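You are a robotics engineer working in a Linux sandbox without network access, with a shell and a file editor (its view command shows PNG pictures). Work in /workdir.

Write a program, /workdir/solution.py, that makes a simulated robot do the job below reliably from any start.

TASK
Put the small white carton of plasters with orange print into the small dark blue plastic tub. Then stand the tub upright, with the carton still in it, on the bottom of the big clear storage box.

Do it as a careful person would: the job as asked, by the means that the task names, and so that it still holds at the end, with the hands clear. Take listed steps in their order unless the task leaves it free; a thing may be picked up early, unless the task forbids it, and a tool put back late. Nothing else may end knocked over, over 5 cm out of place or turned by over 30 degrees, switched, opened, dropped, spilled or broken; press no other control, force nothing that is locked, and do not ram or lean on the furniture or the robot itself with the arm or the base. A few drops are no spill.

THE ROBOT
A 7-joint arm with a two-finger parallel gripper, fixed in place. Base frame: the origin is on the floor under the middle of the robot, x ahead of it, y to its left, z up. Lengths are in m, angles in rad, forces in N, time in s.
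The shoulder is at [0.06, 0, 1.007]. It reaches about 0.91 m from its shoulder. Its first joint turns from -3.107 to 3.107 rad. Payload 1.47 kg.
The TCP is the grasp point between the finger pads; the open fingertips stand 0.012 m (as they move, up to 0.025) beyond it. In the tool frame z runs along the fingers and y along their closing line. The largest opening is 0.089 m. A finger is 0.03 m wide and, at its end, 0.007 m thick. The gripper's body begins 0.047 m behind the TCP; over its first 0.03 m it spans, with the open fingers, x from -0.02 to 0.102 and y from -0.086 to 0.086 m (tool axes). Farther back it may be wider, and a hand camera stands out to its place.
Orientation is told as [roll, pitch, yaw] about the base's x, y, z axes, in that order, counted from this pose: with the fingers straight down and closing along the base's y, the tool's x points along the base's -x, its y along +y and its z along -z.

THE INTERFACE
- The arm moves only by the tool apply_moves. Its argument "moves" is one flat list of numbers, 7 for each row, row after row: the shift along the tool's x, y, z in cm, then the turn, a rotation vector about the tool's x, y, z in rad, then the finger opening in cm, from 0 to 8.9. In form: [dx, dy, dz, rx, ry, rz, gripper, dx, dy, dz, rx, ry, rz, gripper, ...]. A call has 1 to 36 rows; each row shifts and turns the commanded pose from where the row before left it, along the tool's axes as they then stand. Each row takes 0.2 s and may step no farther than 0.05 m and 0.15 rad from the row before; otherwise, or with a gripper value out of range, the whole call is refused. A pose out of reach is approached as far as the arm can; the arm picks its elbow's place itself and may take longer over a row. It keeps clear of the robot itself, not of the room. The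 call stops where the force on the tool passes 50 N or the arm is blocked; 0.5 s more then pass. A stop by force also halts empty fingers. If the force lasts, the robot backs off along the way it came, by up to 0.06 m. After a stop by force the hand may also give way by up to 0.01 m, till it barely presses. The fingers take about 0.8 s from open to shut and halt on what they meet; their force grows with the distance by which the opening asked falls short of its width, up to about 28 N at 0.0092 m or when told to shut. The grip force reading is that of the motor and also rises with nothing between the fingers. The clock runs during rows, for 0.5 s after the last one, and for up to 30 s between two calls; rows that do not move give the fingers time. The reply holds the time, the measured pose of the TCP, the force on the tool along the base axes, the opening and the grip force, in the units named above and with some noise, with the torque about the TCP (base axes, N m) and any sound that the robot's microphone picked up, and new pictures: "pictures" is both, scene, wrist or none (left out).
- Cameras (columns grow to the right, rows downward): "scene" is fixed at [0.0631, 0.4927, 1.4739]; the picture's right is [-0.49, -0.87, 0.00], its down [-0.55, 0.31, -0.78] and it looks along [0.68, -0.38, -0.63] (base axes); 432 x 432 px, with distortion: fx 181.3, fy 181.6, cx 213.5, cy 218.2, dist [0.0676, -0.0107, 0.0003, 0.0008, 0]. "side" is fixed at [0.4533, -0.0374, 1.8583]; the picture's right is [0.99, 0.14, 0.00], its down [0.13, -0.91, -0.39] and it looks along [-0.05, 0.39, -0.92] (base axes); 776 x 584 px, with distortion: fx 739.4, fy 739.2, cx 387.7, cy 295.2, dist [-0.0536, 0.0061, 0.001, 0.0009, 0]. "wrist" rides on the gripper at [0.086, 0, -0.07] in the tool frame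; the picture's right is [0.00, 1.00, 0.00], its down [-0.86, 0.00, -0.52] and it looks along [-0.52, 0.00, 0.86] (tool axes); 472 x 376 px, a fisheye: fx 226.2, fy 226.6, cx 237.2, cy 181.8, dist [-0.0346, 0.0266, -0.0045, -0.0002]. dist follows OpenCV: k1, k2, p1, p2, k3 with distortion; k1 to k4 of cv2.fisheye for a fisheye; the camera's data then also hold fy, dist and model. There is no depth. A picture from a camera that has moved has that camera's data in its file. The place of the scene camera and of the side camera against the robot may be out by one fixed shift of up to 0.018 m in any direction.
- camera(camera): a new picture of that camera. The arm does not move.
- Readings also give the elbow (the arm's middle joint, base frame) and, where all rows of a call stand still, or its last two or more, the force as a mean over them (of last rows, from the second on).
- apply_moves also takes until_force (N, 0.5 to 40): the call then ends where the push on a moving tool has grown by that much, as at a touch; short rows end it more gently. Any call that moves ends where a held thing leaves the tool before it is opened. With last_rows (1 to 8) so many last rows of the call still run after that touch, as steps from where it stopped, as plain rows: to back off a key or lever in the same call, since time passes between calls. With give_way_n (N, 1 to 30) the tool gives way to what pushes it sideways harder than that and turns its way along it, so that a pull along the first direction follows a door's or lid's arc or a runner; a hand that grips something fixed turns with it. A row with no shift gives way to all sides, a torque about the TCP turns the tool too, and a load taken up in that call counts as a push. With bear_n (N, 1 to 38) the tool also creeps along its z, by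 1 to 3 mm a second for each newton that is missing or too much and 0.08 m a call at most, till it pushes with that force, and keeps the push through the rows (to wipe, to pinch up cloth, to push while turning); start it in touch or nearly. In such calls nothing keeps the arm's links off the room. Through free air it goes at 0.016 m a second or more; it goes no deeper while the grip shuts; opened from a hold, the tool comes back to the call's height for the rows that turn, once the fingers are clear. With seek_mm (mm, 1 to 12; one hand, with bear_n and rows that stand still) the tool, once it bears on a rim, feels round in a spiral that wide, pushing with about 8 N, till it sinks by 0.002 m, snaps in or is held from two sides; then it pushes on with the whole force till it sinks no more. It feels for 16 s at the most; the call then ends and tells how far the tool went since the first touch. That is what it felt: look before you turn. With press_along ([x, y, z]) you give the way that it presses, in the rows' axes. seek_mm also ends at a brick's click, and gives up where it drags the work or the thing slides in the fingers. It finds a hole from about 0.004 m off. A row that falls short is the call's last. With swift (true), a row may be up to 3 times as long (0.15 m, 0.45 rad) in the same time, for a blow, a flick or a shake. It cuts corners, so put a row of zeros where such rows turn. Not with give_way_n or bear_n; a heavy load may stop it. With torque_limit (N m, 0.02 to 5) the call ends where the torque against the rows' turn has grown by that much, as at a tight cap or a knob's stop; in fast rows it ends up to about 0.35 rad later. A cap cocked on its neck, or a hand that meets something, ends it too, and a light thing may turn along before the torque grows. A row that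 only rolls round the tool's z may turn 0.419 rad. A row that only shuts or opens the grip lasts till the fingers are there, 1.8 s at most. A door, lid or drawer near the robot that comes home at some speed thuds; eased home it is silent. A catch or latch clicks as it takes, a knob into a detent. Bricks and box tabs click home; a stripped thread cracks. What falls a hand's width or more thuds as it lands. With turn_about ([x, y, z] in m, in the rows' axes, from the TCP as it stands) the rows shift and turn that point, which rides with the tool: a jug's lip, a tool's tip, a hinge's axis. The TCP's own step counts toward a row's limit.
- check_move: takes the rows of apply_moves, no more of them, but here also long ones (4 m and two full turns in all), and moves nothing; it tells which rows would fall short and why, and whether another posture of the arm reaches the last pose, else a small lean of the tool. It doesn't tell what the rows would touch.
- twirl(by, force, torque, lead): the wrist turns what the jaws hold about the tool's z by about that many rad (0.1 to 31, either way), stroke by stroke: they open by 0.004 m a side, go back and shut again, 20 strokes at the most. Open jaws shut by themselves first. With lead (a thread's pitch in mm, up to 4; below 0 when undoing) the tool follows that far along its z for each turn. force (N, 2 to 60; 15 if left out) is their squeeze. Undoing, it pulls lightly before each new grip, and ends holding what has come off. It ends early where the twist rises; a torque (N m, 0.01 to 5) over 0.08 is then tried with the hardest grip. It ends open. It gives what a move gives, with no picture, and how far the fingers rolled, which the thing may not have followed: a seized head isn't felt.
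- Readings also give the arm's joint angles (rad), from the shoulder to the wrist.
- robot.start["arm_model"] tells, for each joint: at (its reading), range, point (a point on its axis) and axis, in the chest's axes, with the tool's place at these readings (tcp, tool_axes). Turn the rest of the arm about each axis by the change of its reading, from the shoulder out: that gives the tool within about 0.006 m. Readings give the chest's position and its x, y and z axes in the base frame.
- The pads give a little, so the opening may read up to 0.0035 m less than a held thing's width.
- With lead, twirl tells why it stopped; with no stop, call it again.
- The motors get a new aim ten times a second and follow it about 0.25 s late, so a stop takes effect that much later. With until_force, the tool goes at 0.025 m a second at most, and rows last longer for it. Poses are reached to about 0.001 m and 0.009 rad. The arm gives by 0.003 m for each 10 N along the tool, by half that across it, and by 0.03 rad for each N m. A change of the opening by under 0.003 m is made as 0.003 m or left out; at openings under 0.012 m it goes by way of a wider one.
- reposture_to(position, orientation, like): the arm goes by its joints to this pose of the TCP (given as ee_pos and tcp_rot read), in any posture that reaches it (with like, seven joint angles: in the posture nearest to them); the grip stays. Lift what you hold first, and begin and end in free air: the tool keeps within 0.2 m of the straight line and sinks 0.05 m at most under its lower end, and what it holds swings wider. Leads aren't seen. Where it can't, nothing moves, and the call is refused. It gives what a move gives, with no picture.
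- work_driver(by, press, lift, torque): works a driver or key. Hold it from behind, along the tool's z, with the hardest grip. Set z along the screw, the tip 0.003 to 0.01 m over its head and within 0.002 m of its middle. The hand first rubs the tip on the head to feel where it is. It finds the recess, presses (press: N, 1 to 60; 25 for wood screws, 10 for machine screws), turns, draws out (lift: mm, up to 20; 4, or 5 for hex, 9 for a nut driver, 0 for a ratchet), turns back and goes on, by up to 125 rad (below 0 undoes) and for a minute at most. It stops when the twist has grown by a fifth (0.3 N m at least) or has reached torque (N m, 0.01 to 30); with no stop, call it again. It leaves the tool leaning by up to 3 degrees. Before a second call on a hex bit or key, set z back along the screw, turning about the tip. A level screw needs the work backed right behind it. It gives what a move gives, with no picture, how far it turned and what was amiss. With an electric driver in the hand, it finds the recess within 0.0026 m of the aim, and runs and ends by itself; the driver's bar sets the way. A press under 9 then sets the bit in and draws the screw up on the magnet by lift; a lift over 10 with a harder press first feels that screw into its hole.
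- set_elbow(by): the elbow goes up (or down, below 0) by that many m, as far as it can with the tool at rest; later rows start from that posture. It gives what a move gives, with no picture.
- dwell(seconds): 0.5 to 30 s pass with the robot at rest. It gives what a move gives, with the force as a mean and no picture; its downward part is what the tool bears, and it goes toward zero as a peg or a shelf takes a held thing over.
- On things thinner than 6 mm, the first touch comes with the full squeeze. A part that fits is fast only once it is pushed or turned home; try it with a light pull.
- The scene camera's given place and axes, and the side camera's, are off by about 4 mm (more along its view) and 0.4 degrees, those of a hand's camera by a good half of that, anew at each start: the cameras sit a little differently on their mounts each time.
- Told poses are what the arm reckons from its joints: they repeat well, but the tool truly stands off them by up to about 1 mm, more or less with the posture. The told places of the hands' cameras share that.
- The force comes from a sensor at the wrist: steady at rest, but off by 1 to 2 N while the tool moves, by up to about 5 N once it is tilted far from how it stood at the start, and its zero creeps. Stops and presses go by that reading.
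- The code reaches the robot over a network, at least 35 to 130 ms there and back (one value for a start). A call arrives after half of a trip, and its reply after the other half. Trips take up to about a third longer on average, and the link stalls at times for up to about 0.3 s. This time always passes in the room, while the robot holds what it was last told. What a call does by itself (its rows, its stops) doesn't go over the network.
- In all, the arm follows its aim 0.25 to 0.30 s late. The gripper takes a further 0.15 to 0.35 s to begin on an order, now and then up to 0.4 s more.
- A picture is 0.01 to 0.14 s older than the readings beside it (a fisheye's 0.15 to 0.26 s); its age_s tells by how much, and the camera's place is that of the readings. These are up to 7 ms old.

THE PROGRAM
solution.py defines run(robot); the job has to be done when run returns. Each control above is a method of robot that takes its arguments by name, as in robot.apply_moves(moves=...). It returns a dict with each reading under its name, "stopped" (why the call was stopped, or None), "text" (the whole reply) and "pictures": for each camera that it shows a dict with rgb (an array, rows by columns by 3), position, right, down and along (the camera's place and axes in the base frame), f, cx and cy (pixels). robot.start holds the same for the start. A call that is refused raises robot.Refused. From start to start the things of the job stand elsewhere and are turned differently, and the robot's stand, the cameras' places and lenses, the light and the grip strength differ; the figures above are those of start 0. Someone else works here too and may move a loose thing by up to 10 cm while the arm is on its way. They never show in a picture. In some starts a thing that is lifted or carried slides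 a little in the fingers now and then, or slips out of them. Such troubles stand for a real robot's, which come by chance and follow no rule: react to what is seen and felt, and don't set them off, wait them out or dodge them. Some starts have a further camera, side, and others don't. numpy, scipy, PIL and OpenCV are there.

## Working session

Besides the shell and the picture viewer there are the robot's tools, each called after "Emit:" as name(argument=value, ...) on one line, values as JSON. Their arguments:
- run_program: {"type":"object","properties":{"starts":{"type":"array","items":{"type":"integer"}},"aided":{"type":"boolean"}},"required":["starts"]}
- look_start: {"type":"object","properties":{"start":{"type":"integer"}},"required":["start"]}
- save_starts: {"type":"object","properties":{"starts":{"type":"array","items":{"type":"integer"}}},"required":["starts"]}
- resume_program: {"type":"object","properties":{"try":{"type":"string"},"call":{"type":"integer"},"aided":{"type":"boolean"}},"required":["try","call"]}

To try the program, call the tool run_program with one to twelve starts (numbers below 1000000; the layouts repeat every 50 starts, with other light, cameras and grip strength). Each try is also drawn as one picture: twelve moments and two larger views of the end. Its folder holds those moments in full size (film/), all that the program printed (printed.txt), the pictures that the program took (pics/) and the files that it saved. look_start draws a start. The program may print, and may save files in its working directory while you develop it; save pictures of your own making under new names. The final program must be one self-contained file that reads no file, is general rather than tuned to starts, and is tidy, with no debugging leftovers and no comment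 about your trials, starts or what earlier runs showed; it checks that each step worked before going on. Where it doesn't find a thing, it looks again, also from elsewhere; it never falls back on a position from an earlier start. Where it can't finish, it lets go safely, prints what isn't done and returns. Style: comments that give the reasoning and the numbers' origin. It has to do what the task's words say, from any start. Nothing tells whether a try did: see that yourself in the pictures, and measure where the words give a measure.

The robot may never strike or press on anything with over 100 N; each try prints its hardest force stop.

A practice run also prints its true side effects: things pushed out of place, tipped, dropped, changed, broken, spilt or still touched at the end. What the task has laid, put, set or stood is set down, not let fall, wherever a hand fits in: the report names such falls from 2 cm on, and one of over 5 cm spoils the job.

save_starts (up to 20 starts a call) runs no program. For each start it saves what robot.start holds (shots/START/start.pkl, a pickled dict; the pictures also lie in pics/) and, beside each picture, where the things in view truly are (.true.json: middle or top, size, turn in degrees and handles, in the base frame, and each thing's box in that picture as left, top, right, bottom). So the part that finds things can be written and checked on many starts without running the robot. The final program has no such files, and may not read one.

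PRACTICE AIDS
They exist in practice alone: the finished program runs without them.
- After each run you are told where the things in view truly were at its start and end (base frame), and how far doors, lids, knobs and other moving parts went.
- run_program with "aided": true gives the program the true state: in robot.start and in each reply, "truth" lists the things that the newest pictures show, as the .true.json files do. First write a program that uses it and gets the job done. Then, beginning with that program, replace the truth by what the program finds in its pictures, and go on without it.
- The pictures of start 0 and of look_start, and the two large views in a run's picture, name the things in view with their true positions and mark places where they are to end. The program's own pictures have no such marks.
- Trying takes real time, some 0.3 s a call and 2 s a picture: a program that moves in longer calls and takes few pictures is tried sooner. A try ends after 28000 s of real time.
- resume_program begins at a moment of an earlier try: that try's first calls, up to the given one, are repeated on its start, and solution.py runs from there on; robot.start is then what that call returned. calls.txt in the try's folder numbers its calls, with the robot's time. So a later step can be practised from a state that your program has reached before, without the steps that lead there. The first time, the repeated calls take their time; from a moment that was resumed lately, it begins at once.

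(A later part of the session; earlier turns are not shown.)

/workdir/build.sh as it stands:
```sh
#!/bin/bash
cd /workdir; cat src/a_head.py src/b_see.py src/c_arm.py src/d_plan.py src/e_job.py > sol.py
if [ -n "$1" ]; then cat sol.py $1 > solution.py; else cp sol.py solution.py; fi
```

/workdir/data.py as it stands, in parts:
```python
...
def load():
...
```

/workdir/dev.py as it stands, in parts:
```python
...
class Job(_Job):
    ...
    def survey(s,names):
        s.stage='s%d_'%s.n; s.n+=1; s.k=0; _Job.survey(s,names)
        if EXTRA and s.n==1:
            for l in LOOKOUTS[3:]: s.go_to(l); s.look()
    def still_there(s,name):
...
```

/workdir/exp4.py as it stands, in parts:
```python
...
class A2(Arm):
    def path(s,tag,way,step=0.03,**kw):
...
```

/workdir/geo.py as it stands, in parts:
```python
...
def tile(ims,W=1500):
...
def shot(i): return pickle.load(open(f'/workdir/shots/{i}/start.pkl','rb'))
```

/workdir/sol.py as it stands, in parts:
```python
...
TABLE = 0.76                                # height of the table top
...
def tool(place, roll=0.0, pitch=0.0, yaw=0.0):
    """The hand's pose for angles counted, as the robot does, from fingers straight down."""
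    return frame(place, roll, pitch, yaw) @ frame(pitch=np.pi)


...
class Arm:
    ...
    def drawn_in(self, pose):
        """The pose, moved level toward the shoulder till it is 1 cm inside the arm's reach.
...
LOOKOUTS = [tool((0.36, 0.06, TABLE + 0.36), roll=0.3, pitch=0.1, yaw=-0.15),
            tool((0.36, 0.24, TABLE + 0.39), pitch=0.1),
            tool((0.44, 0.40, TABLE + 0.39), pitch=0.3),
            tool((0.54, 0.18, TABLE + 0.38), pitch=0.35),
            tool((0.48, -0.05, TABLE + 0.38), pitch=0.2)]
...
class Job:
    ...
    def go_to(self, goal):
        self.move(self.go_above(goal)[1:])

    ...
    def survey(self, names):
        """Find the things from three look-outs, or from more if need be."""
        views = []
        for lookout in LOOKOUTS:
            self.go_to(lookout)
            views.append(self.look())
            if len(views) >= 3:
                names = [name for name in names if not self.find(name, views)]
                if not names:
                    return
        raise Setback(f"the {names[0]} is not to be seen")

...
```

Emit:
run_program(starts=[21,14,62,54,15,25,26,16], aided=true)

```text
start 21: the program ran to its end; ended at 128 s after 66 calls; force stops 0; side effects: none; picture: runs/011_start21/film.png
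truly, at the start (base frame, m): box of plasters middle [0.349, 0.277, 0.812], turned 174.0 degrees; small plastic tub middle [0.54, 0.282, 0.805], turned -4.0 degrees; storage box top [0.597, 0.499, 0.764], turned -1.0 degrees; face mask middle [0.389, 0.156, 0.774], its own corners [[0.314, 0.155, 0.761], [0.429, 0.23, 0.772], [0.458, 0.091, 0.788], [0.324, 0.13, 0.764]], 100% lying open; face mask middle [0.471, 0.17, 0.772], its own corners [[0.535, 0.21, 0.762], [0.402, 0.222, 0.761], [0.454, 0.076, 0.772], [0.541, 0.192, 0.782]], 100% lying open; left box latch middle [0.35, 0.502, 0.972], turned to 150.1 degrees (shut 0.0, open 150.0); face mask middle [0.427, 0.043, 0.782], its own corners [[0.51, 0.034, 0.782], [0.403, -0.041, 0.779], [0.358, 0.108, 0.779], [0.493, 0.077, 0.785]], 100% lying open; face mask middle [0.458, 0.065, 0.775], its own corners [[0.397, 0.031, 0.771], [0.534, 0.023, 0.768], [0.48, 0.155, 0.786], [0.381, 0.063, 0.772]], 100% lying open; face mask middle [0.356, 0.053, 0.761], its own corners [[0.293, 0.029, 0.751], [0.412, -0.015, 0.765], [0.391, 0.139, 0.764], [0.287, 0.059, 0.734]], 100% lying open; face mask middle [0.498, 0.143, 0.763], its own corners [[0.501, 0.219, 0.761], [0.581, 0.114, 0.761], [0.43, 0.076, 0.766], [0.472, 0.216, 0.761]], 100% lying open; face mask middle [0.527, 0.127, 0.771], its own corners [[0.454, 0.118, 0.767], [0.57, 0.202, 0.779], [0.593, 0.061, 0.766], [0.46, 0.094, 0.767]], 100% lying open; face mask middle [0.557, 0.121, 0.765], its own corners [[0.536, 0.049, 0.764], [0.64, 0.139, 0.765], [0.513, 0.205, 0.762], [0.511, 0.063, 0.766]], 100% lying open; face mask middle [0.545, 0.071, 0.78], its own corners [[0.538, 0.139, 0.778], [0.619, 0.027, 0.778], [0.477, 0.007, 0.774], [0.518, 0.14, 0.782]],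 100% lying open; face mask middle [0.665, 0.12, 0.796], its own corners [[0.743, 0.093, 0.794], [0.624, 0.046, 0.781], [0.61, 0.199, 0.807], [0.735, 0.128, 0.797]], 100% lying open; face mask middle [0.579, 0.074, 0.776], its own corners [[0.513, 0.108, 0.786], [0.566, -0.011, 0.761], [0.67, 0.101, 0.786], [0.523, 0.129, 0.782]], 100% lying open; face mask middle [0.686, 0.163, 0.776], its own corners [[0.74, 0.216, 0.779], [0.604, 0.183, 0.777], [0.69, 0.068, 0.767], [0.748, 0.191, 0.781]], 100% lying open
truly, at the end (base frame, m): box of plasters middle [0.349, 0.277, 0.812], turned 174.0 degrees; small plastic tub middle [0.54, 0.282, 0.805], turned -4.0 degrees; storage box top [0.597, 0.499, 0.764], turned -1.0 degrees; left box latch middle [0.35, 0.502, 0.972], turned to 150.1 degrees (shut 0.0, open 150.0); face mask middle [0.389, 0.156, 0.774], its own corners [[0.314, 0.155, 0.761], [0.429, 0.23, 0.772], [0.458, 0.091, 0.788], [0.324, 0.13, 0.764]], 100% lying open; face mask middle [0.471, 0.17, 0.772], its own corners [[0.535, 0.21, 0.762], [0.402, 0.222, 0.761], [0.454, 0.076, 0.772], [0.541, 0.192, 0.782]], 100% lying open; face mask middle [0.427, 0.043, 0.782], its own corners [[0.51, 0.034, 0.782], [0.403, -0.041, 0.779], [0.358, 0.108, 0.779], [0.493, 0.077, 0.785]], 100% lying open; face mask middle [0.356, 0.053, 0.761], its own corners [[0.293, 0.029, 0.751], [0.412, -0.015, 0.765], [0.391, 0.139, 0.764], [0.287, 0.059, 0.734]], 100% lying open; face mask middle [0.458, 0.065, 0.775], its own corners [[0.397, 0.031, 0.771], [0.534, 0.023, 0.768], [0.48, 0.155, 0.786], [0.381, 0.063, 0.772]], 100% lying open; face mask middle [0.498, 0.143, 0.763], its own corners [[0.501, 0.219, 0.761], [0.581, 0.114, 0.761], [0.43, 0.076, 0.766], [0.472,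 0.216, 0.761]], 100% lying open; face mask middle [0.527, 0.127, 0.771], its own corners [[0.454, 0.118, 0.767], [0.57, 0.202, 0.779], [0.593, 0.061, 0.766], [0.46, 0.094, 0.767]], 100% lying open; face mask middle [0.557, 0.121, 0.765], its own corners [[0.536, 0.049, 0.764], [0.64, 0.139, 0.765], [0.513, 0.205, 0.762], [0.511, 0.063, 0.766]], 100% lying open
truly, parts that move: left box latch turns from 0 (shut) to 150 (open) degrees: 150.1 at the start, 150.1 to 150.1 on the way, 150.1 at the end
Setback: the arm fell short of its aim
Setback: the arm fell short of its aim
Setback: the arm fell short of its aim
Setback: the arm fell short of its aim
Setback: the arm fell short of its aim
Setback: the arm fell short of its aim
Setback: the arm fell short of its aim
Setback: the arm fell short of its aim
Setback: the arm fell short of its aim
Not done: the carton was not seen in the tub.
Not done: the tub was not seen in the box.

start 14: the program ran to its end; ended at 132 s after 66 calls; force stops 0; side effects: none; picture: runs/011_start14/film.png
truly, at the start (base frame, m): box of plasters middle [0.374, 0.206, 0.812], turned 175.0 degrees; small plastic tub middle [0.54, 0.232, 0.805], turned -4.0 degrees; storage box top [0.597, 0.449, 0.764], turned -1.0 degrees; left box latch middle [0.35, 0.452, 0.972], turned to 150.1 degrees (shut 0.0, open 150.0); storage box middle [0.597, 0.449, 0.882], turned -1.0 degrees; face mask middle [0.389, 0.106, 0.774], its own corners [[0.314, 0.105, 0.761], [0.429, 0.18, 0.772], [0.458, 0.041, 0.788], [0.324, 0.08, 0.764]], 100% lying open; face mask middle [0.471, 0.12, 0.772], its own corners [[0.535, 0.16, 0.762], [0.402, 0.172, 0.761], [0.454, 0.026, 0.772], [0.541, 0.142, 0.782]], 100% lying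 open
truly, at the end (base frame, m): box of plasters middle [0.374, 0.206, 0.812], turned 175.0 degrees; small plastic tub middle [0.54, 0.232, 0.805], turned -4.0 degrees; storage box top [0.597, 0.449, 0.764], turned -1.0 degrees; left box latch middle [0.35, 0.452, 0.972], turned to 150.1 degrees (shut 0.0, open 150.0); face mask middle [0.389, 0.106, 0.774], its own corners [[0.314, 0.105, 0.761], [0.429, 0.18, 0.772], [0.458, 0.041, 0.788], [0.324, 0.08, 0.764]], 100% lying open; face mask middle [0.471, 0.12, 0.772], its own corners [[0.535, 0.16, 0.762], [0.402, 0.172, 0.761], [0.454, 0.026, 0.772], [0.541, 0.142, 0.782]], 100% lying open; storage box middle [0.597, 0.449, 0.882], turned -1.0 degrees; face mask middle [0.498, 0.093, 0.763], its own corners [[0.501, 0.169, 0.761], [0.581, 0.064, 0.761], [0.43, 0.026, 0.766], [0.472, 0.166, 0.761]], 100% lying open
truly, parts that move: left box latch turns from 0 (shut) to 150 (open) degrees: 150.1 at the start, 150.1 to 150.1 on the way, 150.1 at the end; right box latch turns from 0 (shut) to 150 (open) degrees: 176 at the start, 176 to 176 on the way, 176 at the end
Setback: the arm fell short of its aim
Setback: the arm fell short of its aim
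Setback: the arm fell short of its aim
Setback: the arm fell short of its aim
Setback: the arm fell short of its aim
Setback: the arm fell short of its aim
Setback: the arm fell short of its aim
Setback: the arm fell short of its aim
Setback: the arm fell short of its aim
Not done: the carton was not seen in the tub.
Not done: the tub was not seen in the box.

start 62: the program ran to its end; ended at 129 s after 66 calls; force stops 0; side effects: none; picture: runs/011_start62/film.png
truly, at the start (base frame, m): box of plasters middle [0.312, 0.221, 0.812], turned -36.0 degrees; small plastic tub middle [0.49, 0.232, 0.805], turned -4.0 degrees; storage box top [0.547, 0.449, 0.764], turned -1.0 degrees; left box latch middle [0.3, 0.452, 0.972], turned to 150.1 degrees (shut 0.0, open 150.0)
truly, at the end (base frame, m): box of plasters middle [0.312, 0.221, 0.812], turned -36.0 degrees; small plastic tub middle [0.49, 0.232, 0.805], turned -4.0 degrees; storage box top [0.547, 0.449, 0.764], turned -1.0 degrees; left box latch middle [0.3, 0.452, 0.972], turned to 150.1 degrees (shut 0.0, open 150.0); face mask middle [0.339, 0.106, 0.774], its own corners [[0.264, 0.105, 0.761], [0.379, 0.18, 0.772], [0.408, 0.041, 0.788], [0.274, 0.08, 0.764]], 100% lying open; storage box middle [0.547, 0.449, 0.882], turned -1.0 degrees; face mask middle [0.421, 0.12, 0.772], its own corners [[0.485, 0.16, 0.762], [0.352, 0.172, 0.761], [0.404, 0.026, 0.772], [0.491, 0.142, 0.782]], 100% lying open; face mask middle [0.477, 0.077, 0.771], its own corners [[0.404, 0.068, 0.767], [0.52, 0.152, 0.779], [0.543, 0.011, 0.766], [0.41, 0.044, 0.767]], 100% lying open; face mask middle [0.448, 0.093, 0.763], its own corners [[0.451, 0.169, 0.761], [0.531, 0.064, 0.761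], [0.38, 0.026, 0.766], [0.422, 0.166, 0.761]], 100% lying open; face mask middle [0.408, 0.015, 0.775], its own corners [[0.347, -0.019, 0.771], [0.484, -0.027, 0.768], [0.43, 0.105, 0.786], [0.331, 0.013, 0.772]], 100% lying open; face mask middle [0.507, 0.071, 0.765], its own corners [[0.486, -0.001, 0.764], [0.59, 0.089, 0.765], [0.463, 0.155, 0.762], [0.461, 0.013, 0.766]], 100% lying open; face mask middle [0.377, -0.007, 0.782], its own corners [[0.46, -0.016, 0.782], [0.353, -0.091, 0.779], [0.308, 0.058, 0.779], [0.443, 0.027, 0.785]], 100% lying open
truly, parts that move: left box latch turns from 0 (shut) to 150 (open) degrees: 150.1 at the start, 150.1 to 150.1 on the way, 150.1 at the end; right box latch turns from 0 (shut) to 150 (open) degrees: 176 at the start, 176 to 176 on the way, 176 at the end
Setback: the arm fell short of its aim
Setback: the arm fell short of its aim
Setback: the arm fell short of its aim
Setback: the arm fell short of its aim
Setback: the arm fell short of its aim
Setback: the arm fell short of its aim
Setback: the arm fell short of its aim
Setback: the arm fell short of its aim
Setback: the arm fell short of its aim
Not done: the carton was not seen in the tub.
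Not done: the tub was not seen in the box.

start 54: the program ran to its end; ended at 130 s after 66 calls; force stops 0; side effects: none; picture: runs/011_start54/film.png
truly, at the start (base frame, m): box of plasters middle [0.309, 0.226, 0.812], turned -150.0 degrees; small plastic tub middle [0.49, 0.232, 0.805], turned -4.0 degrees; storage box top [0.547, 0.449, 0.764], turned -1.0 degrees; face mask middle [0.339, 0.106, 0.774], its own corners [[0.264, 0.105, 0.761], [0.379, 0.18, 0.772], [0.408, 0.041, 0.788], [0.274, 0.08, 0.764]], 100% lying open; face mask middle [0.377, -0.007, 0.782], its own corners [[0.46, -0.016, 0.782], [0.353, -0.091, 0.779], [0.308, 0.058, 0.779], [0.443, 0.027, 0.785]], 100% lying open; face mask middle [0.421, 0.12, 0.772], its own corners [[0.485, 0.16, 0.762], [0.352, 0.172, 0.761], [0.404, 0.026, 0.772], [0.491, 0.142, 0.782]], 100% lying open; left box latch middle [0.3, 0.452, 0.972], turned to 150.1 degrees (shut 0.0, open 150.0); face mask middle [0.306, 0.003, 0.761], its own corners [[0.243, -0.021, 0.751], [0.362, -0.065, 0.765], [0.341, 0.089, 0.764], [0.237, 0.009, 0.734]], 100% lying open; face mask middle [0.408, 0.015, 0.775], its own corners [[0.347, -0.019, 0.771], [0.484, -0.027, 0.768], [0.43, 0.105, 0.786], [0.331, 0.013, 0.772]], 100% lying open; face mask middle [0.448, 0.093, 0.763], its own corners [[0.451, 0.169, 0.761], [0.531, 0.064, 0.761], [0.38, 0.026, 0.766], [0.422, 0.166, 0.761]], 100% lying open; face mask middle [0.477, 0.077, 0.771], its own corners [[0.404, 0.068, 0.767], [0.52, 0.152, 0.779], [0.543, 0.011, 0.766], [0.41, 0.044, 0.767]], 100% lying open; face mask middle [0.495, 0.021, 0.78], its own corners [[0.488, 0.089, 0.778], [0.569, -0.023, 0.778], [0.427, -0.043, 0.774],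 [0.468, 0.09, 0.782]], 100% lying open; face mask middle [0.507, 0.071, 0.765], its own corners [[0.486, -0.001, 0.764], [0.59, 0.089, 0.765], [0.463, 0.155, 0.762], [0.461, 0.013, 0.766]], 100% lying open
truly, at the end (base frame, m): box of plasters middle [0.309, 0.226, 0.812], turned -150.0 degrees; small plastic tub middle [0.49, 0.232, 0.805], turned -4.0 degrees; storage box top [0.547, 0.449, 0.764], turned -1.0 degrees; left box latch middle [0.3, 0.452, 0.972], turned to 150.1 degrees (shut 0.0, open 150.0); face mask middle [0.339, 0.106, 0.774], its own corners [[0.264, 0.105, 0.761], [0.379, 0.18, 0.772], [0.408, 0.041, 0.788], [0.274, 0.08, 0.764]], 100% lying open; storage box middle [0.547, 0.449, 0.882], turned -1.0 degrees; face mask middle [0.421, 0.12, 0.772], its own corners [[0.485, 0.16, 0.762], [0.352, 0.172, 0.761], [0.404, 0.026, 0.772], [0.491, 0.142, 0.782]], 100% lying open; face mask middle [0.477, 0.077, 0.771], its own corners [[0.404, 0.068, 0.767], [0.52, 0.152, 0.779], [0.543, 0.011, 0.766], [0.41, 0.044, 0.767]], 100% lying open; face mask middle [0.448, 0.093, 0.763], its own corners [[0.451, 0.169, 0.761], [0.531, 0.064, 0.761], [0.38, 0.026, 0.766], [0.422, 0.166, 0.761]], 100% lying open; face mask middle [0.408, 0.015, 0.775], its own corners [[0.347, -0.019, 0.771], [0.484, -0.027, 0.768], [0.43, 0.105, 0.786], [0.331, 0.013, 0.772]], 100% lying open; face mask middle [0.507, 0.071, 0.765], its own corners [[0.486, -0.001, 0.764], [0.59, 0.089, 0.765], [0.463, 0.155, 0.762], [0.461, 0.013, 0.766]], 100% lying open; face mask middle [0.377, -0.007, 0.782], its own corners [[0.46, -0.016, 0.782], [0.353, -0.091, 0.779], [0.308, 0.058, 0.779], [0.443, 0.027, 0.785]], 100% lying open
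truly, parts that move: left box latch turns from 0 (shut) to 150 (open) degrees: 150.1 at the start, 150.1 to 150.1 on the way, 150.1 at the end; right box latch turns from 0 (shut) to 150 (open) degrees: 176 at the start, 176 to 176 on the way, 176 at the end
Setback: the arm fell short of its aim
Setback: the arm fell short of its aim
Setback: the arm fell short of its aim
Setback: the arm fell short of its aim
Setback: the arm fell short of its aim
Setback: the arm fell short of its aim
Setback: the arm fell short of its aim
Setback: the arm fell short of its aim
Setback: the arm fell short of its aim
Not done: the carton was not seen in the tub.
Not done: the tub was not seen in the box.

start 15: the program ran to its end; ended at 129 s after 66 calls; force stops 0; side effects: none; picture: runs/011_start15/film.png
truly, at the start (base frame, m): box of plasters middle [0.255, 0.258, 0.812], turned 4.0 degrees; small plastic tub middle [0.44, 0.282, 0.805], turned -4.0 degrees; storage box top [0.497, 0.499, 0.764], turned -1.0 degrees; left box latch middle [0.25, 0.502, 0.972], turned to 150.1 degrees (shut 0.0, open 150.0); storage box middle [0.497, 0.499, 0.882], turned -1.0 degrees; right box latch middle [0.737, 0.496, 0.968], turned to 176.0 degrees (shut 0.0, open 150.0); face mask middle [0.289, 0.156, 0.774], its own corners [[0.214, 0.155, 0.761], [0.329, 0.23, 0.772], [0.358, 0.091, 0.788], [0.224, 0.13, 0.764]], 100% lying open; face mask middle [0.371, 0.17, 0.772], its own corners [[0.435, 0.21, 0.762], [0.302, 0.222, 0.761], [0.354, 0.076, 0.772], [0.441, 0.192, 0.782]], 100% lying open; storage box lid middle [0.501, 0.753, 0.907], turned -1.0 degrees; face mask middle [0.63, 0.249, 0.787], its own corners [[0.687, 0.202, 0.78], [0.625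, 0.333, 0.804], [0.543, 0.217, 0.787], [0.68, 0.193, 0.782]], 100% lying open
truly, at the end (base frame, m): box of plasters middle [0.255, 0.258, 0.812], turned 4.0 degrees; small plastic tub middle [0.44, 0.282, 0.805], turned -4.0 degrees; storage box top [0.497, 0.499, 0.764], turned -1.0 degrees; left box latch middle [0.25, 0.502, 0.972], turned to 150.1 degrees (shut 0.0, open 150.0); face mask middle [0.289, 0.156, 0.774], its own corners [[0.214, 0.155, 0.761], [0.329, 0.23, 0.772], [0.358, 0.091, 0.788], [0.224, 0.13, 0.764]], 100% lying open; face mask middle [0.371, 0.17, 0.772], its own corners [[0.435, 0.21, 0.762], [0.302, 0.222, 0.761], [0.354, 0.076, 0.772], [0.441, 0.192, 0.782]], 100% lying open; face mask middle [0.427, 0.127, 0.771], its own corners [[0.354, 0.118, 0.767], [0.47, 0.202, 0.779], [0.493, 0.061, 0.766], [0.36, 0.094, 0.767]], 100% lying open; storage box middle [0.497, 0.499, 0.882], turned -1.0 degrees; face mask middle [0.398, 0.143, 0.763], its own corners [[0.401, 0.219, 0.761], [0.481, 0.114, 0.761], [0.33, 0.076, 0.766], [0.372, 0.216, 0.761]], 100% lying open; face mask middle [0.358, 0.065, 0.775], its own corners [[0.297, 0.031, 0.771], [0.434, 0.023, 0.768], [0.38, 0.155, 0.786], [0.281, 0.063, 0.772]], 100% lying open; face mask middle [0.457, 0.121, 0.765], its own corners [[0.436, 0.049, 0.764], [0.54, 0.139, 0.765], [0.413, 0.205, 0.762], [0.411, 0.063, 0.766]], 100% lying open; face mask middle [0.565, 0.12, 0.796], its own corners [[0.643, 0.093, 0.794], [0.524, 0.046, 0.781], [0.51, 0.199, 0.807], [0.635, 0.128, 0.797]], 100% lying open; face mask middle [0.327, 0.043, 0.782], its own corners [[0.41, 0.034, 0.782], [0.303, -0.041, 0.779], [0.258, 0.108, 0.779], [0.393, 0.077, 0.785]], 100% lying open; face mask middle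 [0.603, 0.212, 0.794], its own corners [[0.602, 0.285, 0.799], [0.519, 0.188, 0.797], [0.668, 0.143, 0.793], [0.624, 0.285, 0.796]], 100% lying open; face mask middle [0.445, 0.071, 0.78], its own corners [[0.438, 0.139, 0.778], [0.519, 0.027, 0.778], [0.377, 0.007, 0.774], [0.418, 0.14, 0.782]], 100% lying open; face mask middle [0.256, 0.053, 0.761], its own corners [[0.193, 0.029, 0.751], [0.312, -0.015, 0.765], [0.291, 0.139, 0.764], [0.187, 0.059, 0.734]], 100% lying open
truly, parts that move: left box latch turns from 0 (shut) to 150 (open) degrees: 150.1 at the start, 150.1 to 150.1 on the way, 150.1 at the end; right box latch turns from 0 (shut) to 150 (open) degrees: 176 at the start, 176 to 176 on the way, 176 at the end
Setback: the arm fell short of its aim
Setback: the arm fell short of its aim
Setback: the arm fell short of its aim
Setback: the arm fell short of its aim
Setback: the arm fell short of its aim
Setback: the arm fell short of its aim
Setback: the arm fell short of its aim
Setback: the arm fell short of its aim
Setback: the arm fell short of its aim
Not done: the carton was not seen in the tub.
Not done: the tub was not seen in the box.

start 25: the program ran to its end; ended at 133 s after 66 calls; force stops 0; side effects: none; picture: runs/011_start25/film.png
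truly, at the start (base frame, m): box of plasters middle [0.275, 0.185, 0.812], turned 0.0 degrees; small plastic tub middle [0.44, 0.182, 0.805], turned -4.0 degrees; storage box top [0.497, 0.399, 0.764], turned -1.0 degrees; left box latch middle [0.25, 0.402, 0.972], turned to 150.1 degrees (shut 0.0, open 150.0); storage box middle [0.497, 0.399, 0.882], turned -1.0 degrees
truly, at the end (base frame, m): box of plasters middle [0.275, 0.185, 0.812], turned 0.0 degrees; small plastic tub middle [0.44, 0.182, 0.805], turned -4.0 degrees; storage box top [0.497, 0.399, 0.764], turned -1.0 degrees; left box latch middle [0.25, 0.402, 0.972], turned to 150.1 degrees (shut 0.0, open 150.0); storage box middle [0.497, 0.399, 0.882], turned -1.0 degrees; face mask middle [0.289, 0.056, 0.774], its own corners [[0.214, 0.055, 0.761], [0.329, 0.13, 0.772], [0.358, -0.009, 0.788], [0.224, 0.03, 0.764]], 100% lying open; face mask middle [0.371, 0.07, 0.772], its own corners [[0.435, 0.11, 0.762], [0.302, 0.122, 0.761], [0.354, -0.024, 0.772], [0.441, 0.092, 0.782]], 100% lying open; face mask middle [0.427, 0.027, 0.771], its own corners [[0.354, 0.018, 0.767], [0.47, 0.102, 0.779], [0.493, -0.039, 0.766], [0.36, -0.006, 0.767]], 100% lying open; face mask middle [0.63, 0.149, 0.787], its own corners [[0.687, 0.102, 0.78], [0.625, 0.233, 0.804], [0.543, 0.117, 0.787], [0.68, 0.093, 0.782]], 100% lying open; face mask middle [0.457, 0.021, 0.765], its own corners [[0.436, -0.051, 0.764], [0.54, 0.039, 0.765], [0.413, 0.105, 0.762], [0.411, -0.037, 0.766]], 100% lying open; right box latch middle [0.737, 0.396, 0.968], turned to 176.0 degrees (shut 0.0, open 150.0)
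truly, parts that move: left box latch turns from 0 (shut) to 150 (open) degrees: 150.1 at the start, 150.1 to 150.1 on the way, 150.1 at the end; right box latch turns from 0 (shut) to 150 (open) degrees: 176 at the start, 176 to 176 on the way, 176 at the end
Setback: the arm fell short of its aim
Setback: the arm fell short of its aim
Setback: the arm fell short of its aim
Setback: the arm fell short of its aim
Setback: the arm fell short of its aim
Setback: the arm fell short of its aim
Setback: the arm fell short of its aim
Setback: the arm fell short of its aim
Setback: the arm fell short of its aim
Not done: the carton was not seen in the tub.
Not done: the tub was not seen in the box.

start 26: the program ran to its end; ended at 126 s after 66 calls; force stops 0; side effects: none; picture: runs/011_start26/film.png
truly, at the start (base frame, m): box of plasters middle [0.325, 0.185, 0.812], turned 0.0 degrees; small plastic tub middle [0.49, 0.182, 0.805], turned -4.0 degrees; storage box top [0.547, 0.399, 0.764], turned -1.0 degrees; left box latch middle [0.3, 0.402, 0.972], turned to 150.1 degrees (shut 0.0, open 150.0); storage box middle [0.547, 0.399, 0.882], turned -1.0 degrees; face mask middle [0.339, 0.056, 0.774], its own corners [[0.264, 0.055, 0.761], [0.379, 0.13, 0.772], [0.408, -0.009, 0.788], [0.274, 0.03, 0.764]], 100% lying open; face mask middle [0.421, 0.07, 0.772], its own corners [[0.485, 0.11, 0.762], [0.352, 0.122, 0.761], [0.404, -0.024, 0.772], [0.491, 0.092, 0.782]], 100% lying open
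truly, at the end (base frame, m): box of plasters middle [0.325, 0.185, 0.812], turned 0.0 degrees; small plastic tub middle [0.49, 0.182, 0.805], turned -4.0 degrees; storage box top [0.547, 0.399, 0.764], turned -1.0 degrees; left box latch middle [0.3, 0.402, 0.972], turned to 150.1 degrees (shut 0.0, open 150.0); storage box middle [0.547, 0.399, 0.882], turned -1.0 degrees; face mask middle [0.339, 0.056, 0.774], its own corners [[0.264, 0.055, 0.761], [0.379, 0.13, 0.772], [0.408, -0.009, 0.788], [0.274, 0.03, 0.764]], 100% lying open; face mask middle [0.421, 0.07, 0.772], its own corners [[0.485, 0.11, 0.762], [0.352, 0.122, 0.761], [0.404, -0.024, 0.772], [0.491, 0.092, 0.782]], 100% lying open
truly, parts that move: left box latch turns from 0 (shut) to 150 (open) degrees: 150.1 at the start, 150.1 to 150.1 on the way, 150.1 at the end; right box latch turns from 0 (shut) to 150 (open) degrees: 176 at the start, 176 to 176 on the way, 176 at the end
Setback: the arm fell short of its aim
Setback: the arm fell short of its aim
Setback: the arm fell short of its aim
Setback: the arm fell short of its aim
Setback: the arm fell short of its aim
Setback: the arm fell short of its aim
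Setback: the arm fell short of its aim
Setback: the arm fell short of its aim
Setback: the arm fell short of its aim
Not done: the carton was not seen in the tub.
Not done: the tub was not seen in the box.

start 16: the program ran to its end; ended at 128 s after 66 calls; force stops 0; side effects: none; picture: runs/011_start16/film.png
truly, at the start (base frame, m): box of plasters middle [0.242, 0.22, 0.812], turned 171.0 degrees; small plastic tub middle [0.44, 0.232, 0.805], turned -4.0 degrees; storage box top [0.497, 0.449, 0.764], turned -1.0 degrees; left box latch middle [0.25, 0.452, 0.972], turned to 150.1 degrees (shut 0.0, open 150.0)
truly, at the end (base frame, m): box of plasters middle [0.242, 0.22, 0.812], turned 171.0 degrees; small plastic tub middle [0.44, 0.232, 0.805], turned -4.0 degrees; storage box top [0.497, 0.449, 0.764], turned -1.0 degrees; left box latch middle [0.25, 0.452, 0.972], turned to 150.1 degrees (shut 0.0, open 150.0); storage box middle [0.497, 0.449, 0.882], turned -1.0 degrees; face mask middle [0.289, 0.106, 0.774], its own corners [[0.214, 0.105, 0.761], [0.329, 0.18, 0.772], [0.358, 0.041, 0.788], [0.224, 0.08, 0.764]], 100% lying open; face mask middle [0.371, 0.12, 0.772], its own corners [[0.435, 0.16, 0.762], [0.302, 0.172, 0.761], [0.354, 0.026, 0.772], [0.441, 0.142, 0.782]], 100% lying open; face mask middle [0.427, 0.077, 0.771], its own corners [[0.354, 0.068, 0.767], [0.47, 0.152, 0.779], [0.493, 0.011, 0.766], [0.36, 0.044, 0.767]], 100% lying open; face mask middle [0.457, 0.071, 0.765], its own corners [[0.436, -0.001, 0.764], [0.54, 0.089, 0.765], [0.413, 0.155, 0.762], [0.411, 0.013, 0.766]], 100% lying open; face mask middle [0.398, 0.093, 0.763], its own corners [[0.401, 0.169, 0.761], [0.481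, 0.064, 0.761], [0.33, 0.026, 0.766], [0.372, 0.166, 0.761]], 100% lying open; face mask middle [0.565, 0.07, 0.796], its own corners [[0.643, 0.043, 0.794], [0.524, -0.004, 0.781], [0.51, 0.149, 0.807], [0.635, 0.078, 0.797]], 100% lying open; face mask middle [0.358, 0.015, 0.775], its own corners [[0.297, -0.019, 0.771], [0.434, -0.027, 0.768], [0.38, 0.105, 0.786], [0.281, 0.013, 0.772]], 100% lying open; face mask middle [0.63, 0.199, 0.787], its own corners [[0.687, 0.152, 0.78], [0.625, 0.283, 0.804], [0.543, 0.167, 0.787], [0.68, 0.143, 0.782]], 100% lying open; face mask middle [0.603, 0.162, 0.794], its own corners [[0.602, 0.235, 0.799], [0.519, 0.138, 0.797], [0.668, 0.093, 0.793], [0.624, 0.235, 0.796]], 100% lying open
truly, parts that move: left box latch turns from 0 (shut) to 150 (open) degrees: 150.1 at the start, 150.1 to 150.1 on the way, 150.1 at the end; right box latch turns from 0 (shut) to 150 (open) degrees: 176 at the start, 176 to 176 on the way, 176 at the end
Setback: the arm fell short of its aim
Setback: the arm fell short of its aim
Setback: the arm fell short of its aim
Setback: the arm fell short of its aim
Setback: the arm fell short of its aim
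Setback: the arm fell short of its aim
Setback: the arm fell short of its aim
Setback: the arm fell short of its aim
Setback: the arm fell short of its aim
Not done: the carton was not seen in the tub.
Not done: the tub was not seen in the box.
```

```bash
cd /workdir && head -12 runs/011_start21/log.txt
```

```text
   apply_moves 5  1.6 [0.381, 0.1773, 1.1497] [0.0, -0.002, 0.0] [0.0, 0.2, -0.2] 0.0888 q7 -2.438  
   reposture_to 0  2.7 [0.3595, 0.2406, 1.1501] [0.0, -0.005, -0.002] [-0.4, 0.1, -0.2] 0.0888 q7 -2.388  
   apply_moves 12  5.8 [0.3609, 0.0592, 1.1201] [0.298, 0.105, -0.148] [-0.3, 0.2, -0.1] 0.0888 q7 -2.616  
   apply_moves 12  10.7 [0.3596, 0.24, 1.1504] [0.005, 0.1, 0.0] [0.0, -0.2, 0.3] 0.0888 q7 -2.435  
   apply_moves 12  15.2 [0.4333, 0.3879, 1.1494] [-0.004, 0.282, 0.0] [-0.3, -0.2, 0.3] 0.0888 q7 -2.368  REACH
SETBACK Setback('the arm fell short of its aim')
   apply_moves 19  19.7 [0.3602, 0.0593, 1.1197] [0.298, 0.108, -0.145] [-0.2, 0.0, -0.1] 0.0888 q7 -2.679  
   apply_moves 12  24.4 [0.3606, 0.2398, 1.1501] [0.0, 0.093, -0.002] [-0.2, -0.2, 0.1] 0.0888 q7 -2.452  
   apply_moves 12  29.4 [0.434, 0.388, 1.1491] [0.002, 0.288, -0.003] [-0.3, -0.3, 0.1] 0.0888 q7 -2.354  REACH
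SETBACK Setback('the arm fell short of its aim')
   apply_moves 19  33.8 [0.3606, 0.0601, 1.1204] [0.298, 0.096, -0.145] [-0.2, 0.1, 0.1] 0.0888 q7 -2.733  
   apply_moves 12  38.5 [0.3599, 0.2398, 1.1503] [0.005, 0.098, -0.002] [-0.1, -0.2, 0.0] 0.0888 q7 -2.473  
```

```bash
cd /workdir && python3 - <<'E'
p='/workdir/src/e_job.py'; s=open(p).read()
s=s.replace('''tool((0.44, 0.40, TABLE + 0.39), pitch=0.3),
            tool((0.54, 0.18, TABLE + 0.38), pitch=0.35),''','''tool((0.45, 0.40, TABLE + 0.39), pitch=0.15),
            tool((0.55, 0.18, TABLE + 0.38), pitch=0.25),''')
s=s.replace("self.go_to(lookout)","self.go_to(self.arm.drawn_in(lookout))")
open(p,'w').write(s)
E
sed -i 's/s.go_to(l); s.look()/s.go_to(s.arm.drawn_in(l)); s.look()/' dev6.py
(cat dev6.py; echo 'USE_TRUTH=True; EXTRA=True') > dev.py; ./build.sh dev.py
python3 - <<'E'
import sys; sys.path.insert(0,'/workdir')
from sol import *; from geo import shot
class R: start=shot(21)
a=Arm(R)
for l in LOOKOUTS+[tool((0.44,0.40,1.15),pitch=0.3)]: print(a.drawn_in(l)[:3,3])
E
```

```text
[0.36 0.06 1.12]
[0.36 0.24 1.15]
[0.4437568 0.3936    1.15     ]
[0.55 0.18 1.14]
[ 0.48 -0.05  1.14]
[0.4202296 0.3792    1.15     ]
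```

Emit:
run_program(starts=[21], aided=true)

```text
start 21: the program ran to its end; ended at 161 s after 70 calls; force stops 0; side effects: none; picture: runs/012_start21/film.png
truly, at the start (base frame, m): box of plasters middle [0.349, 0.277, 0.812], turned 174.0 degrees; small plastic tub middle [0.54, 0.282, 0.805], turned -4.0 degrees; storage box top [0.597, 0.499, 0.764], turned -1.0 degrees; face mask middle [0.389, 0.156, 0.774], its own corners [[0.314, 0.155, 0.761], [0.429, 0.23, 0.772], [0.458, 0.091, 0.788], [0.324, 0.13, 0.764]], 100% lying open; face mask middle [0.471, 0.17, 0.772], its own corners [[0.535, 0.21, 0.762], [0.402, 0.222, 0.761], [0.454, 0.076, 0.772], [0.541, 0.192, 0.782]], 100% lying open; left box latch middle [0.35, 0.502, 0.972], turned to 150.1 degrees (shut 0.0, open 150.0); face mask middle [0.427, 0.043, 0.782], its own corners [[0.51, 0.034, 0.782], [0.403, -0.041, 0.779], [0.358, 0.108, 0.779], [0.493, 0.077, 0.785]], 100% lying open; face mask middle [0.458, 0.065, 0.775], its own corners [[0.397, 0.031, 0.771], [0.534, 0.023, 0.768], [0.48, 0.155, 0.786], [0.381, 0.063, 0.772]], 100% lying open; face mask middle [0.356, 0.053, 0.761], its own corners [[0.293, 0.029, 0.751], [0.412, -0.015, 0.765], [0.391, 0.139, 0.764], [0.287, 0.059, 0.734]], 100% lying open; face mask middle [0.498, 0.143, 0.763], its own corners [[0.501, 0.219, 0.761], [0.581, 0.114, 0.761], [0.43, 0.076, 0.766], [0.472, 0.216, 0.761]], 100% lying open; face mask middle [0.527, 0.127, 0.771], its own corners [[0.454, 0.118, 0.767], [0.57, 0.202, 0.779], [0.593, 0.061, 0.766], [0.46, 0.094, 0.767]], 100% lying open; face mask middle [0.557, 0.121, 0.765], its own corners [[0.536, 0.049, 0.764], [0.64, 0.139, 0.765], [0.513, 0.205, 0.762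], [0.511, 0.063, 0.766]], 100% lying open; face mask middle [0.545, 0.071, 0.78], its own corners [[0.538, 0.139, 0.778], [0.619, 0.027, 0.778], [0.477, 0.007, 0.774], [0.518, 0.14, 0.782]], 100% lying open; face mask middle [0.665, 0.12, 0.796], its own corners [[0.743, 0.093, 0.794], [0.624, 0.046, 0.781], [0.61, 0.199, 0.807], [0.735, 0.128, 0.797]], 100% lying open; face mask middle [0.579, 0.074, 0.776], its own corners [[0.513, 0.108, 0.786], [0.566, -0.011, 0.761], [0.67, 0.101, 0.786], [0.523, 0.129, 0.782]], 100% lying open; face mask middle [0.686, 0.163, 0.776], its own corners [[0.74, 0.216, 0.779], [0.604, 0.183, 0.777], [0.69, 0.068, 0.767], [0.748, 0.191, 0.781]], 100% lying open
truly, at the end (base frame, m): box of plasters middle [0.631, 0.502, 0.819], turned -172.0 degrees; small plastic tub middle [0.59, 0.519, 0.809], turned 0.0 degrees; storage box top [0.597, 0.499, 0.764], turned -1.0 degrees; left box latch middle [0.35, 0.502, 0.972], turned to 150.1 degrees (shut 0.0, open 150.0); storage box middle [0.597, 0.499, 0.882], turned -1.0 degrees; face mask middle [0.389, 0.156, 0.774], its own corners [[0.314, 0.155, 0.761], [0.429, 0.23, 0.772], [0.458, 0.091, 0.788], [0.324, 0.13, 0.764]], 100% lying open; right box latch middle [0.837, 0.496, 0.968], turned to 176.0 degrees (shut 0.0, open 150.0); face mask middle [0.471, 0.17, 0.772], its own corners [[0.535, 0.21, 0.762], [0.402, 0.222, 0.761], [0.454, 0.076, 0.772], [0.541, 0.192, 0.782]], 100% lying open
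truly, parts that move: left box latch turns from 0 (shut) to 150 (open) degrees: 150.1 at the start, 150.1 to 150.1 on the way, 150.1 at the end; right box latch turns from 0 (shut) to 150 (open) degrees: 176 at the start, 176 to 176 on the way, 176 at the end; power strip switch turns from -12 (shut) to 12 (open) degrees: -12 at the start, -12 to -12 on the way, -12 at the end
Done: the tub stands in the box with the carton in it.
```

```bash
cd /workdir && cut -c1-150 runs/012_start21/log.txt
```

```text
   apply_moves 5  1.6 [0.381, 0.1773, 1.1497] [0.0, 0.0, 0.0] [-0.1, 0.0, 0.0] 0.0888 q7 -2.44  
   reposture_to 0  2.7 [0.3602, 0.24, 1.1506] [-0.002, -0.002, 0.002] [-0.3, 0.0, -0.1] 0.0888 q7 -2.391  
   apply_moves 12  5.8 [0.359, 0.0595, 1.1196] [0.302, 0.103, -0.154] [-0.3, 0.2, 0.0] 0.0888 q7 -2.606  
   apply_moves 12  10.7 [0.3602, 0.2405, 1.1492] [0.002, 0.099, 0.007] [-0.2, -0.4, 0.1] 0.0888 q7 -2.44  
   apply_moves 11  15.1 [0.4438, 0.3938, 1.1487] [-0.005, 0.152, -0.002] [-0.1, -0.2, 0.2] 0.0888 q7 -2.423  
   apply_moves 14  20.3 [0.5498, 0.1797, 1.14] [0.003, 0.251, 0.0] [-0.2, -0.1, 0.3] 0.0888 q7 -2.892  
   apply_moves 14  25.4 [0.4792, -0.0505, 1.1399] [-0.002, 0.197, -0.004] [0.0, -0.2, 0.2] 0.0888 q7 -3.058  
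  check every row is in reach
CHOSE carton 0.026 [0.   0.   0.03] [-0.   -0.26 -0.1 ] [ 0.04  -0.016] [ 0.   -0.26  0.08] t 6.3
   apply_moves 1  32.2 [0.4793, -0.0501, 1.1399] [-0.002, 0.197, -0.004] [-0.1, 0.0, 0.2] 0.05 q7 -3.058  
   apply_moves 23  37.5 [0.3306, 0.2793, 0.9231] [0.0, -0.257, -0.103] [-0.1, 0.0, 0.2] 0.05 q7 -1.768  
   apply_moves 6 6.0 39.3 [0.3313, 0.2784, 0.9099] [-0.002, -0.265, -0.103] [-0.1, 0.1, 0.2] 0.05 q7 -1.751  
   apply_moves 18 6.0 45.4 [0.3484, 0.2771, 0.8411] [0.005, -0.265, -0.107] [0.1, 0.3, 0.1] 0.05 q7 -1.751  
   apply_moves 1  46.8 [0.3487, 0.2772, 0.8423] [0.005, -0.265, -0.107] [0.1, 0.4, 0.3] 0.0256 q7 -1.752  
   apply_moves 14 6.0 50.6 [0.3492, 0.2769, 0.8922] [0.005, -0.265, -0.107] [-0.1, 0.3, -0.5] 0.0252 q7 -1.784  
   apply_moves 20  55.3 [0.5841, 0.2333, 0.9946] [0.003, -0.262, 0.081] [-0.3, -0.2, -0.3] 0.0252 q7 -2.883  
   apply_moves 30 6.0 63.8 [0.583, 0.2588, 0.8713] [-0.005, -0.26, 0.084] [-0.1, 0.1, -0.2] 0.0252 q7 -2.976  
   apply_moves 25 2.5 68.0 [0.5785, 0.2627, 0.8457] [0.003, -0.263, 0.072] [0.2, 0.2, 0.6] 0.0252 q7 -2.991 stopped in row 18: the force on the tool 
   apply_moves 1  69.2 [0.5785, 0.2627, 0.8457] [0.003, -0.262, 0.072] [0.1, 0.2, 0.1] 0.0372 q7 -2.99  
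   apply_moves 28 6.0 75.7 [0.5594, 0.2315, 0.9585] [0.003, -0.263, 0.072] [-0.1, 0.1, 0.0] 0.0372 q7 -2.841  
   apply_moves 18  80.0 [0.3607, 0.0595, 1.1213] [0.3, 0.103, -0.149] [-0.4, 0.0, 0.1] 0.0372 q7 -2.417  
   apply_moves 12  84.7 [0.36, 0.2404, 1.1494] [-0.003, 0.103, -0.006] [-0.2, -0.3, 0.0] 0.0372 q7 -2.349  
   apply_moves 11  89.2 [0.4431, 0.3937, 1.1499] [0.002, 0.143, 0.005] [-0.2, -0.4, 0.0] 0.0372 q7 -2.52  
  check every row is in reach
CHOSE tub 0.003 [-0.05  -0.058  0.077] [ 0.09 -0.   -0.07] [0.    0.015] [ 0.09  0.   -0.02] t 6.5
   apply_moves 1  96.2 [0.4429, 0.3935, 1.1501] [0.003, 0.143, 0.003] [-0.2, -0.3, 0.1] 0.0344 q7 -2.52  
   apply_moves 14  99.7 [0.4852, 0.2216, 0.9942] [0.084, 0.009, -0.066] [-0.3, 0.0, 0.2] 0.0344 q7 -2.653  
   apply_moves 7  101.8 [0.4859, 0.2209, 0.9066] [0.089, 0.0, -0.066] [-0.2, -0.3, 0.1] 0.0344 q7 -2.765  
   apply_moves 18 6.0 107.7 [0.4864, 0.228, 0.8375] [0.089, 0.0, -0.075] [-0.4, 0.0, 0.2] 0.0344 q7 -2.904  
   apply_moves 1  109.1 [0.4863, 0.2279, 0.8373] [0.089, 0.0, -0.077] [-0.5, -0.4, 0.2] 0.0027 q7 -2.904  
   apply_moves 15 6.0 113.2 [0.4669, 0.2074, 0.8871] [0.087, 0.002, -0.075] [-0.2, -0.2, -1.5] 0.0027 q7 -2.738  
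   apply_moves 6  115.0 [0.4656, 0.1988, 0.9374] [0.089, -0.005, -0.075] [-0.2, -0.2, -1.5] 0.0027 q7 -2.618  
   apply_moves 12 6.0 118.0 [0.4514, 0.1825, 0.9743] [0.087, -0.002, -0.077] [0.0, -0.2, -1.6] 0.0027 q7 -2.546  
   apply_moves 21  123.0 [0.5141, 0.4257, 1.116] [0.086, 0.001, -0.016] [-0.1, -0.2, -1.3] 0.0027 q7 -2.553  
   apply_moves 36 6.0 132.5 [0.5471, 0.4571, 0.9589] [0.091, 0.003, -0.016] [-0.2, -0.3, -1.3] 0.0027 q7 -2.627  
   apply_moves 20 6.0 137.1 [0.5477, 0.4581, 0.8691] [0.093, -0.009, -0.016] [0.0, -0.2, 1.0] 0.0027 q7 -2.676  
   apply_moves 25 2.5 138.6 [0.5479, 0.4569, 0.8683] [0.091, -0.009, -0.021] [0.1, -0.4, -0.7] 0.0027 q7 -2.674 stopped in row 4: the force on the too
   apply_moves 1  139.8 [0.5473, 0.4575, 0.8685] [0.084, 0.002, -0.021] [0.0, -0.1, 0.2] 0.0149 q7 -2.669  
   apply_moves 17 6.0 144.1 [0.5328, 0.4524, 0.931] [0.084, 0.002, -0.021] [-0.1, 0.0, 0.1] 0.0149 q7 -2.641  
   apply_moves 28  150.5 [0.3605, 0.0594, 1.1192] [0.306, 0.098, -0.15] [-0.1, -0.4, 0.1] 0.0149 q7 -2.443  
   apply_moves 12  155.1 [0.3592, 0.2395, 1.1499] [0.0, 0.105, 0.003] [0.2, -0.3, 0.2] 0.0149 q7 -2.363  
   apply_moves 12  159.8 [0.444, 0.3936, 1.149] [-0.003, 0.147, 0.002] [0.1, -0.4, 0.3] 0.0149 q7 -2.51  
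END {'box of plasters': {'name': 'box of plasters', 'centre': [0.631, 0.502, 0.819], 'size': [0.072, 0.026, 0.105], 'yaw': -172.0, 'tilt': 0, 'foot_to
```

```bash
cd /workdir && cat > show2.py <<'E'
import sys,pickle,glob,cv2,numpy as np
from geo import tile
ims=[]
for d in sorted(glob.glob('runs/'+sys.argv[1]+'*')):
    for e in pickle.load(open(d+'/pics.pkl','rb')):
        if len(sys.argv)<3 or any(e['tag'].startswith(t) for t in sys.argv[2:]):
            im=(255*(e['pic']['rgb'][:,:,::-1]/255.)**0.7).astype(np.uint8); cv2.putText(im,d[5:]+' '+e['tag'],(3,12),0,0.45,(0,255,255),1); ims.append(im)
cv2.imwrite('v/a.png',tile(ims,1900))
E
python3 show2.py 012; python3 -c "
import pickle
for e in pickle.load(open('/workdir/runs/012_start21/pics.pkl','rb')):
    if e['tag'].startswith(('carry','s2_2')): print(e['tag'],e['truth'],e['reading']['ee_pos'],e['reading']['moment'],e['reading']['ft_force'])
"
```

```text
carry_tub0 {'box of plasters': {'name': 'box of plasters', 'centre': [0.584, 0.233, 0.965], 'size': [0.072, 0.026, 0.105], 'yaw': -175.0, 'tilt': 0, 'foot_top_z': [0.912, 1.017]}, 'small plastic tub': {'name': 'small plastic tub', 'centre': [0.54, 0.282, 0.805], 'size': [0.215, 0.127, 0.091], 'yaw': -4.0, 'tilt': 0, 'foot_top_z': [0.76, 0.851]}, 'storage box': {'name': 'storage box', 'top': [0.597, 0.499, 0.764], 'size': [0.35, 0.244], 'yaw': -1.0}, 'left box latch': {'name': 'left box latch', 'centre': [0.35, 0.502, 0.972], 'handles': [[0.355, 0.502, 0.962]], 'moves': 'turns', 'axis': [-0.01, -1.0, 0.0], 'pivot': [0.362, 0.502, 0.987], 'now': 150.1, 'shut_open': [0.0, 150.0]}, 'right box latch': {'name': 'right box latch', 'centre': [0.837, 0.496, 0.968], 'handles': [[0.827, 0.496, 0.962]], 'moves': 'turns', 'axis': [0.01, 1.0, 0.0], 'pivot': [0.832, 0.496, 0.987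], 'now': 176.0, 'shut_open': [0.0, 150.0]}} [0.584, 0.2334, 0.9948] [-0.01, -0.03, -0.01] [-0.3, 0.0, -0.1]
carry_box0 {'box of plasters': {'name': 'box of plasters', 'centre': [0.605, 0.468, 1.094], 'size': [0.072, 0.026, 0.105], 'yaw': -172.0, 'tilt': 0, 'foot_top_z': [1.041, 1.147]}, 'small plastic tub': {'name': 'small plastic tub', 'centre': [0.565, 0.485, 1.084], 'size': [0.215, 0.127, 0.091], 'yaw': -1.0, 'tilt': 0, 'foot_top_z': [1.038, 1.13]}, 'storage box': {'name': 'storage box', 'centre': [0.597, 0.499, 0.882], 'size': [0.476, 0.354, 0.245], 'yaw': -1.0, 'tilt': 0, 'foot_top_z': [0.76, 1.005]}, 'left box latch': {'name': 'left box latch', 'centre': [0.35, 0.502, 0.972], 'handles': [[0.355, 0.502, 0.962]], 'moves': 'turns', 'axis': [-0.01, -1.0, 0.0], 'pivot': [0.362, 0.502, 0.987], 'now': 150.1, 'shut_open': [0.0, 150.0]}, 'right box latch': {'name': 'right box latch', 'centre': [0.837, 0.496, 0.968], 'handles': [[0.827, 0.496, 0.962]], 'moves': 'turns', 'axis': [0.01, 1.0, 0.0], 'pivot': [0.832, 0.496, 0.987], 'now': 176.0, 'shut_open': [0.0, 150.0]}, 'storage box lid': {'name': 'storage box lid', 'centre': [0.601, 0.753, 0.907], 'size': [0.462, 0.366, 0.023], 'yaw': -1.0, 'tilt': 50, 'foot_top_z': [0.76, 1.055]}, 'power strip switch': {'name': 'power strip switch', 'centre': [0.818, 0.396, 0.787], 'moves': 'turns', 'axis': [1.0, -0.08, 0.0], 'pivot': [0.818, 0.396, 0.786], 'now': -12.0, 'shut_open': [-12.0, 12.0]}} [0.5138, 0.4255, 1.1162] [-0.03, 0.09, -0.02] [-0.1, -0.4, -1.5]
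s2_2 {'box of plasters': {'name': 'box of plasters', 'centre': [0.631, 0.502, 0.819], 'size': [0.072, 0.026, 0.105], 'yaw': -172.0, 'tilt': 0, 'foot_top_z': [0.767, 0.872]}, 'small plastic tub': {'name': 'small plastic tub', 'centre': [0.59, 0.519, 0.809], 'size': [0.215, 0.127, 0.091], 'yaw': 0.0, 'tilt': 0, 'foot_top_z': [0.764, 0.855]}, 'storage box': {'name': 'storage box', 'centre': [0.597, 0.499, 0.882], 'size': [0.476, 0.354, 0.245], 'yaw': -1.0, 'tilt': 0, 'foot_top_z': [0.76, 1.005]}, 'left box latch': {'name': 'left box latch', 'centre': [0.35, 0.502, 0.972], 'handles': [[0.355, 0.502, 0.962]], 'moves': 'turns', 'axis': [-0.01, -1.0, 0.0], 'pivot': [0.362, 0.502, 0.987], 'now': 150.1, 'shut_open': [0.0, 150.0]}, 'right box latch': {'name': 'right box latch', 'centre': [0.837, 0.496, 0.968], 'handles': [[0.827, 0.496, 0.962]], 'moves': 'turns', 'axis': [0.01, 1.0, 0.0], 'pivot': [0.832, 0.496, 0.987], 'now': 176.0, 'shut_open': [0.0, 150.0]}, 'storage box lid': {'name': 'storage box lid', 'centre': [0.601, 0.753, 0.907], 'size': [0.462, 0.366, 0.023], 'yaw': -1.0, 'tilt': 50, 'foot_top_z': [0.76, 1.055]}, 'power strip switch': {'name': 'power strip switch', 'centre': [0.818, 0.396, 0.787], 'moves': 'turns', 'axis': [1.0, -0.08, 0.0], 'pivot': [0.818, 0.396, 0.786], 'now': -12.0, 'shut_open': [-12.0, 12.0]}} [0.4438, 0.3934, 1.1493] [0.05, 0.01, -0.03] [0.1, -0.3, 0.3]
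```

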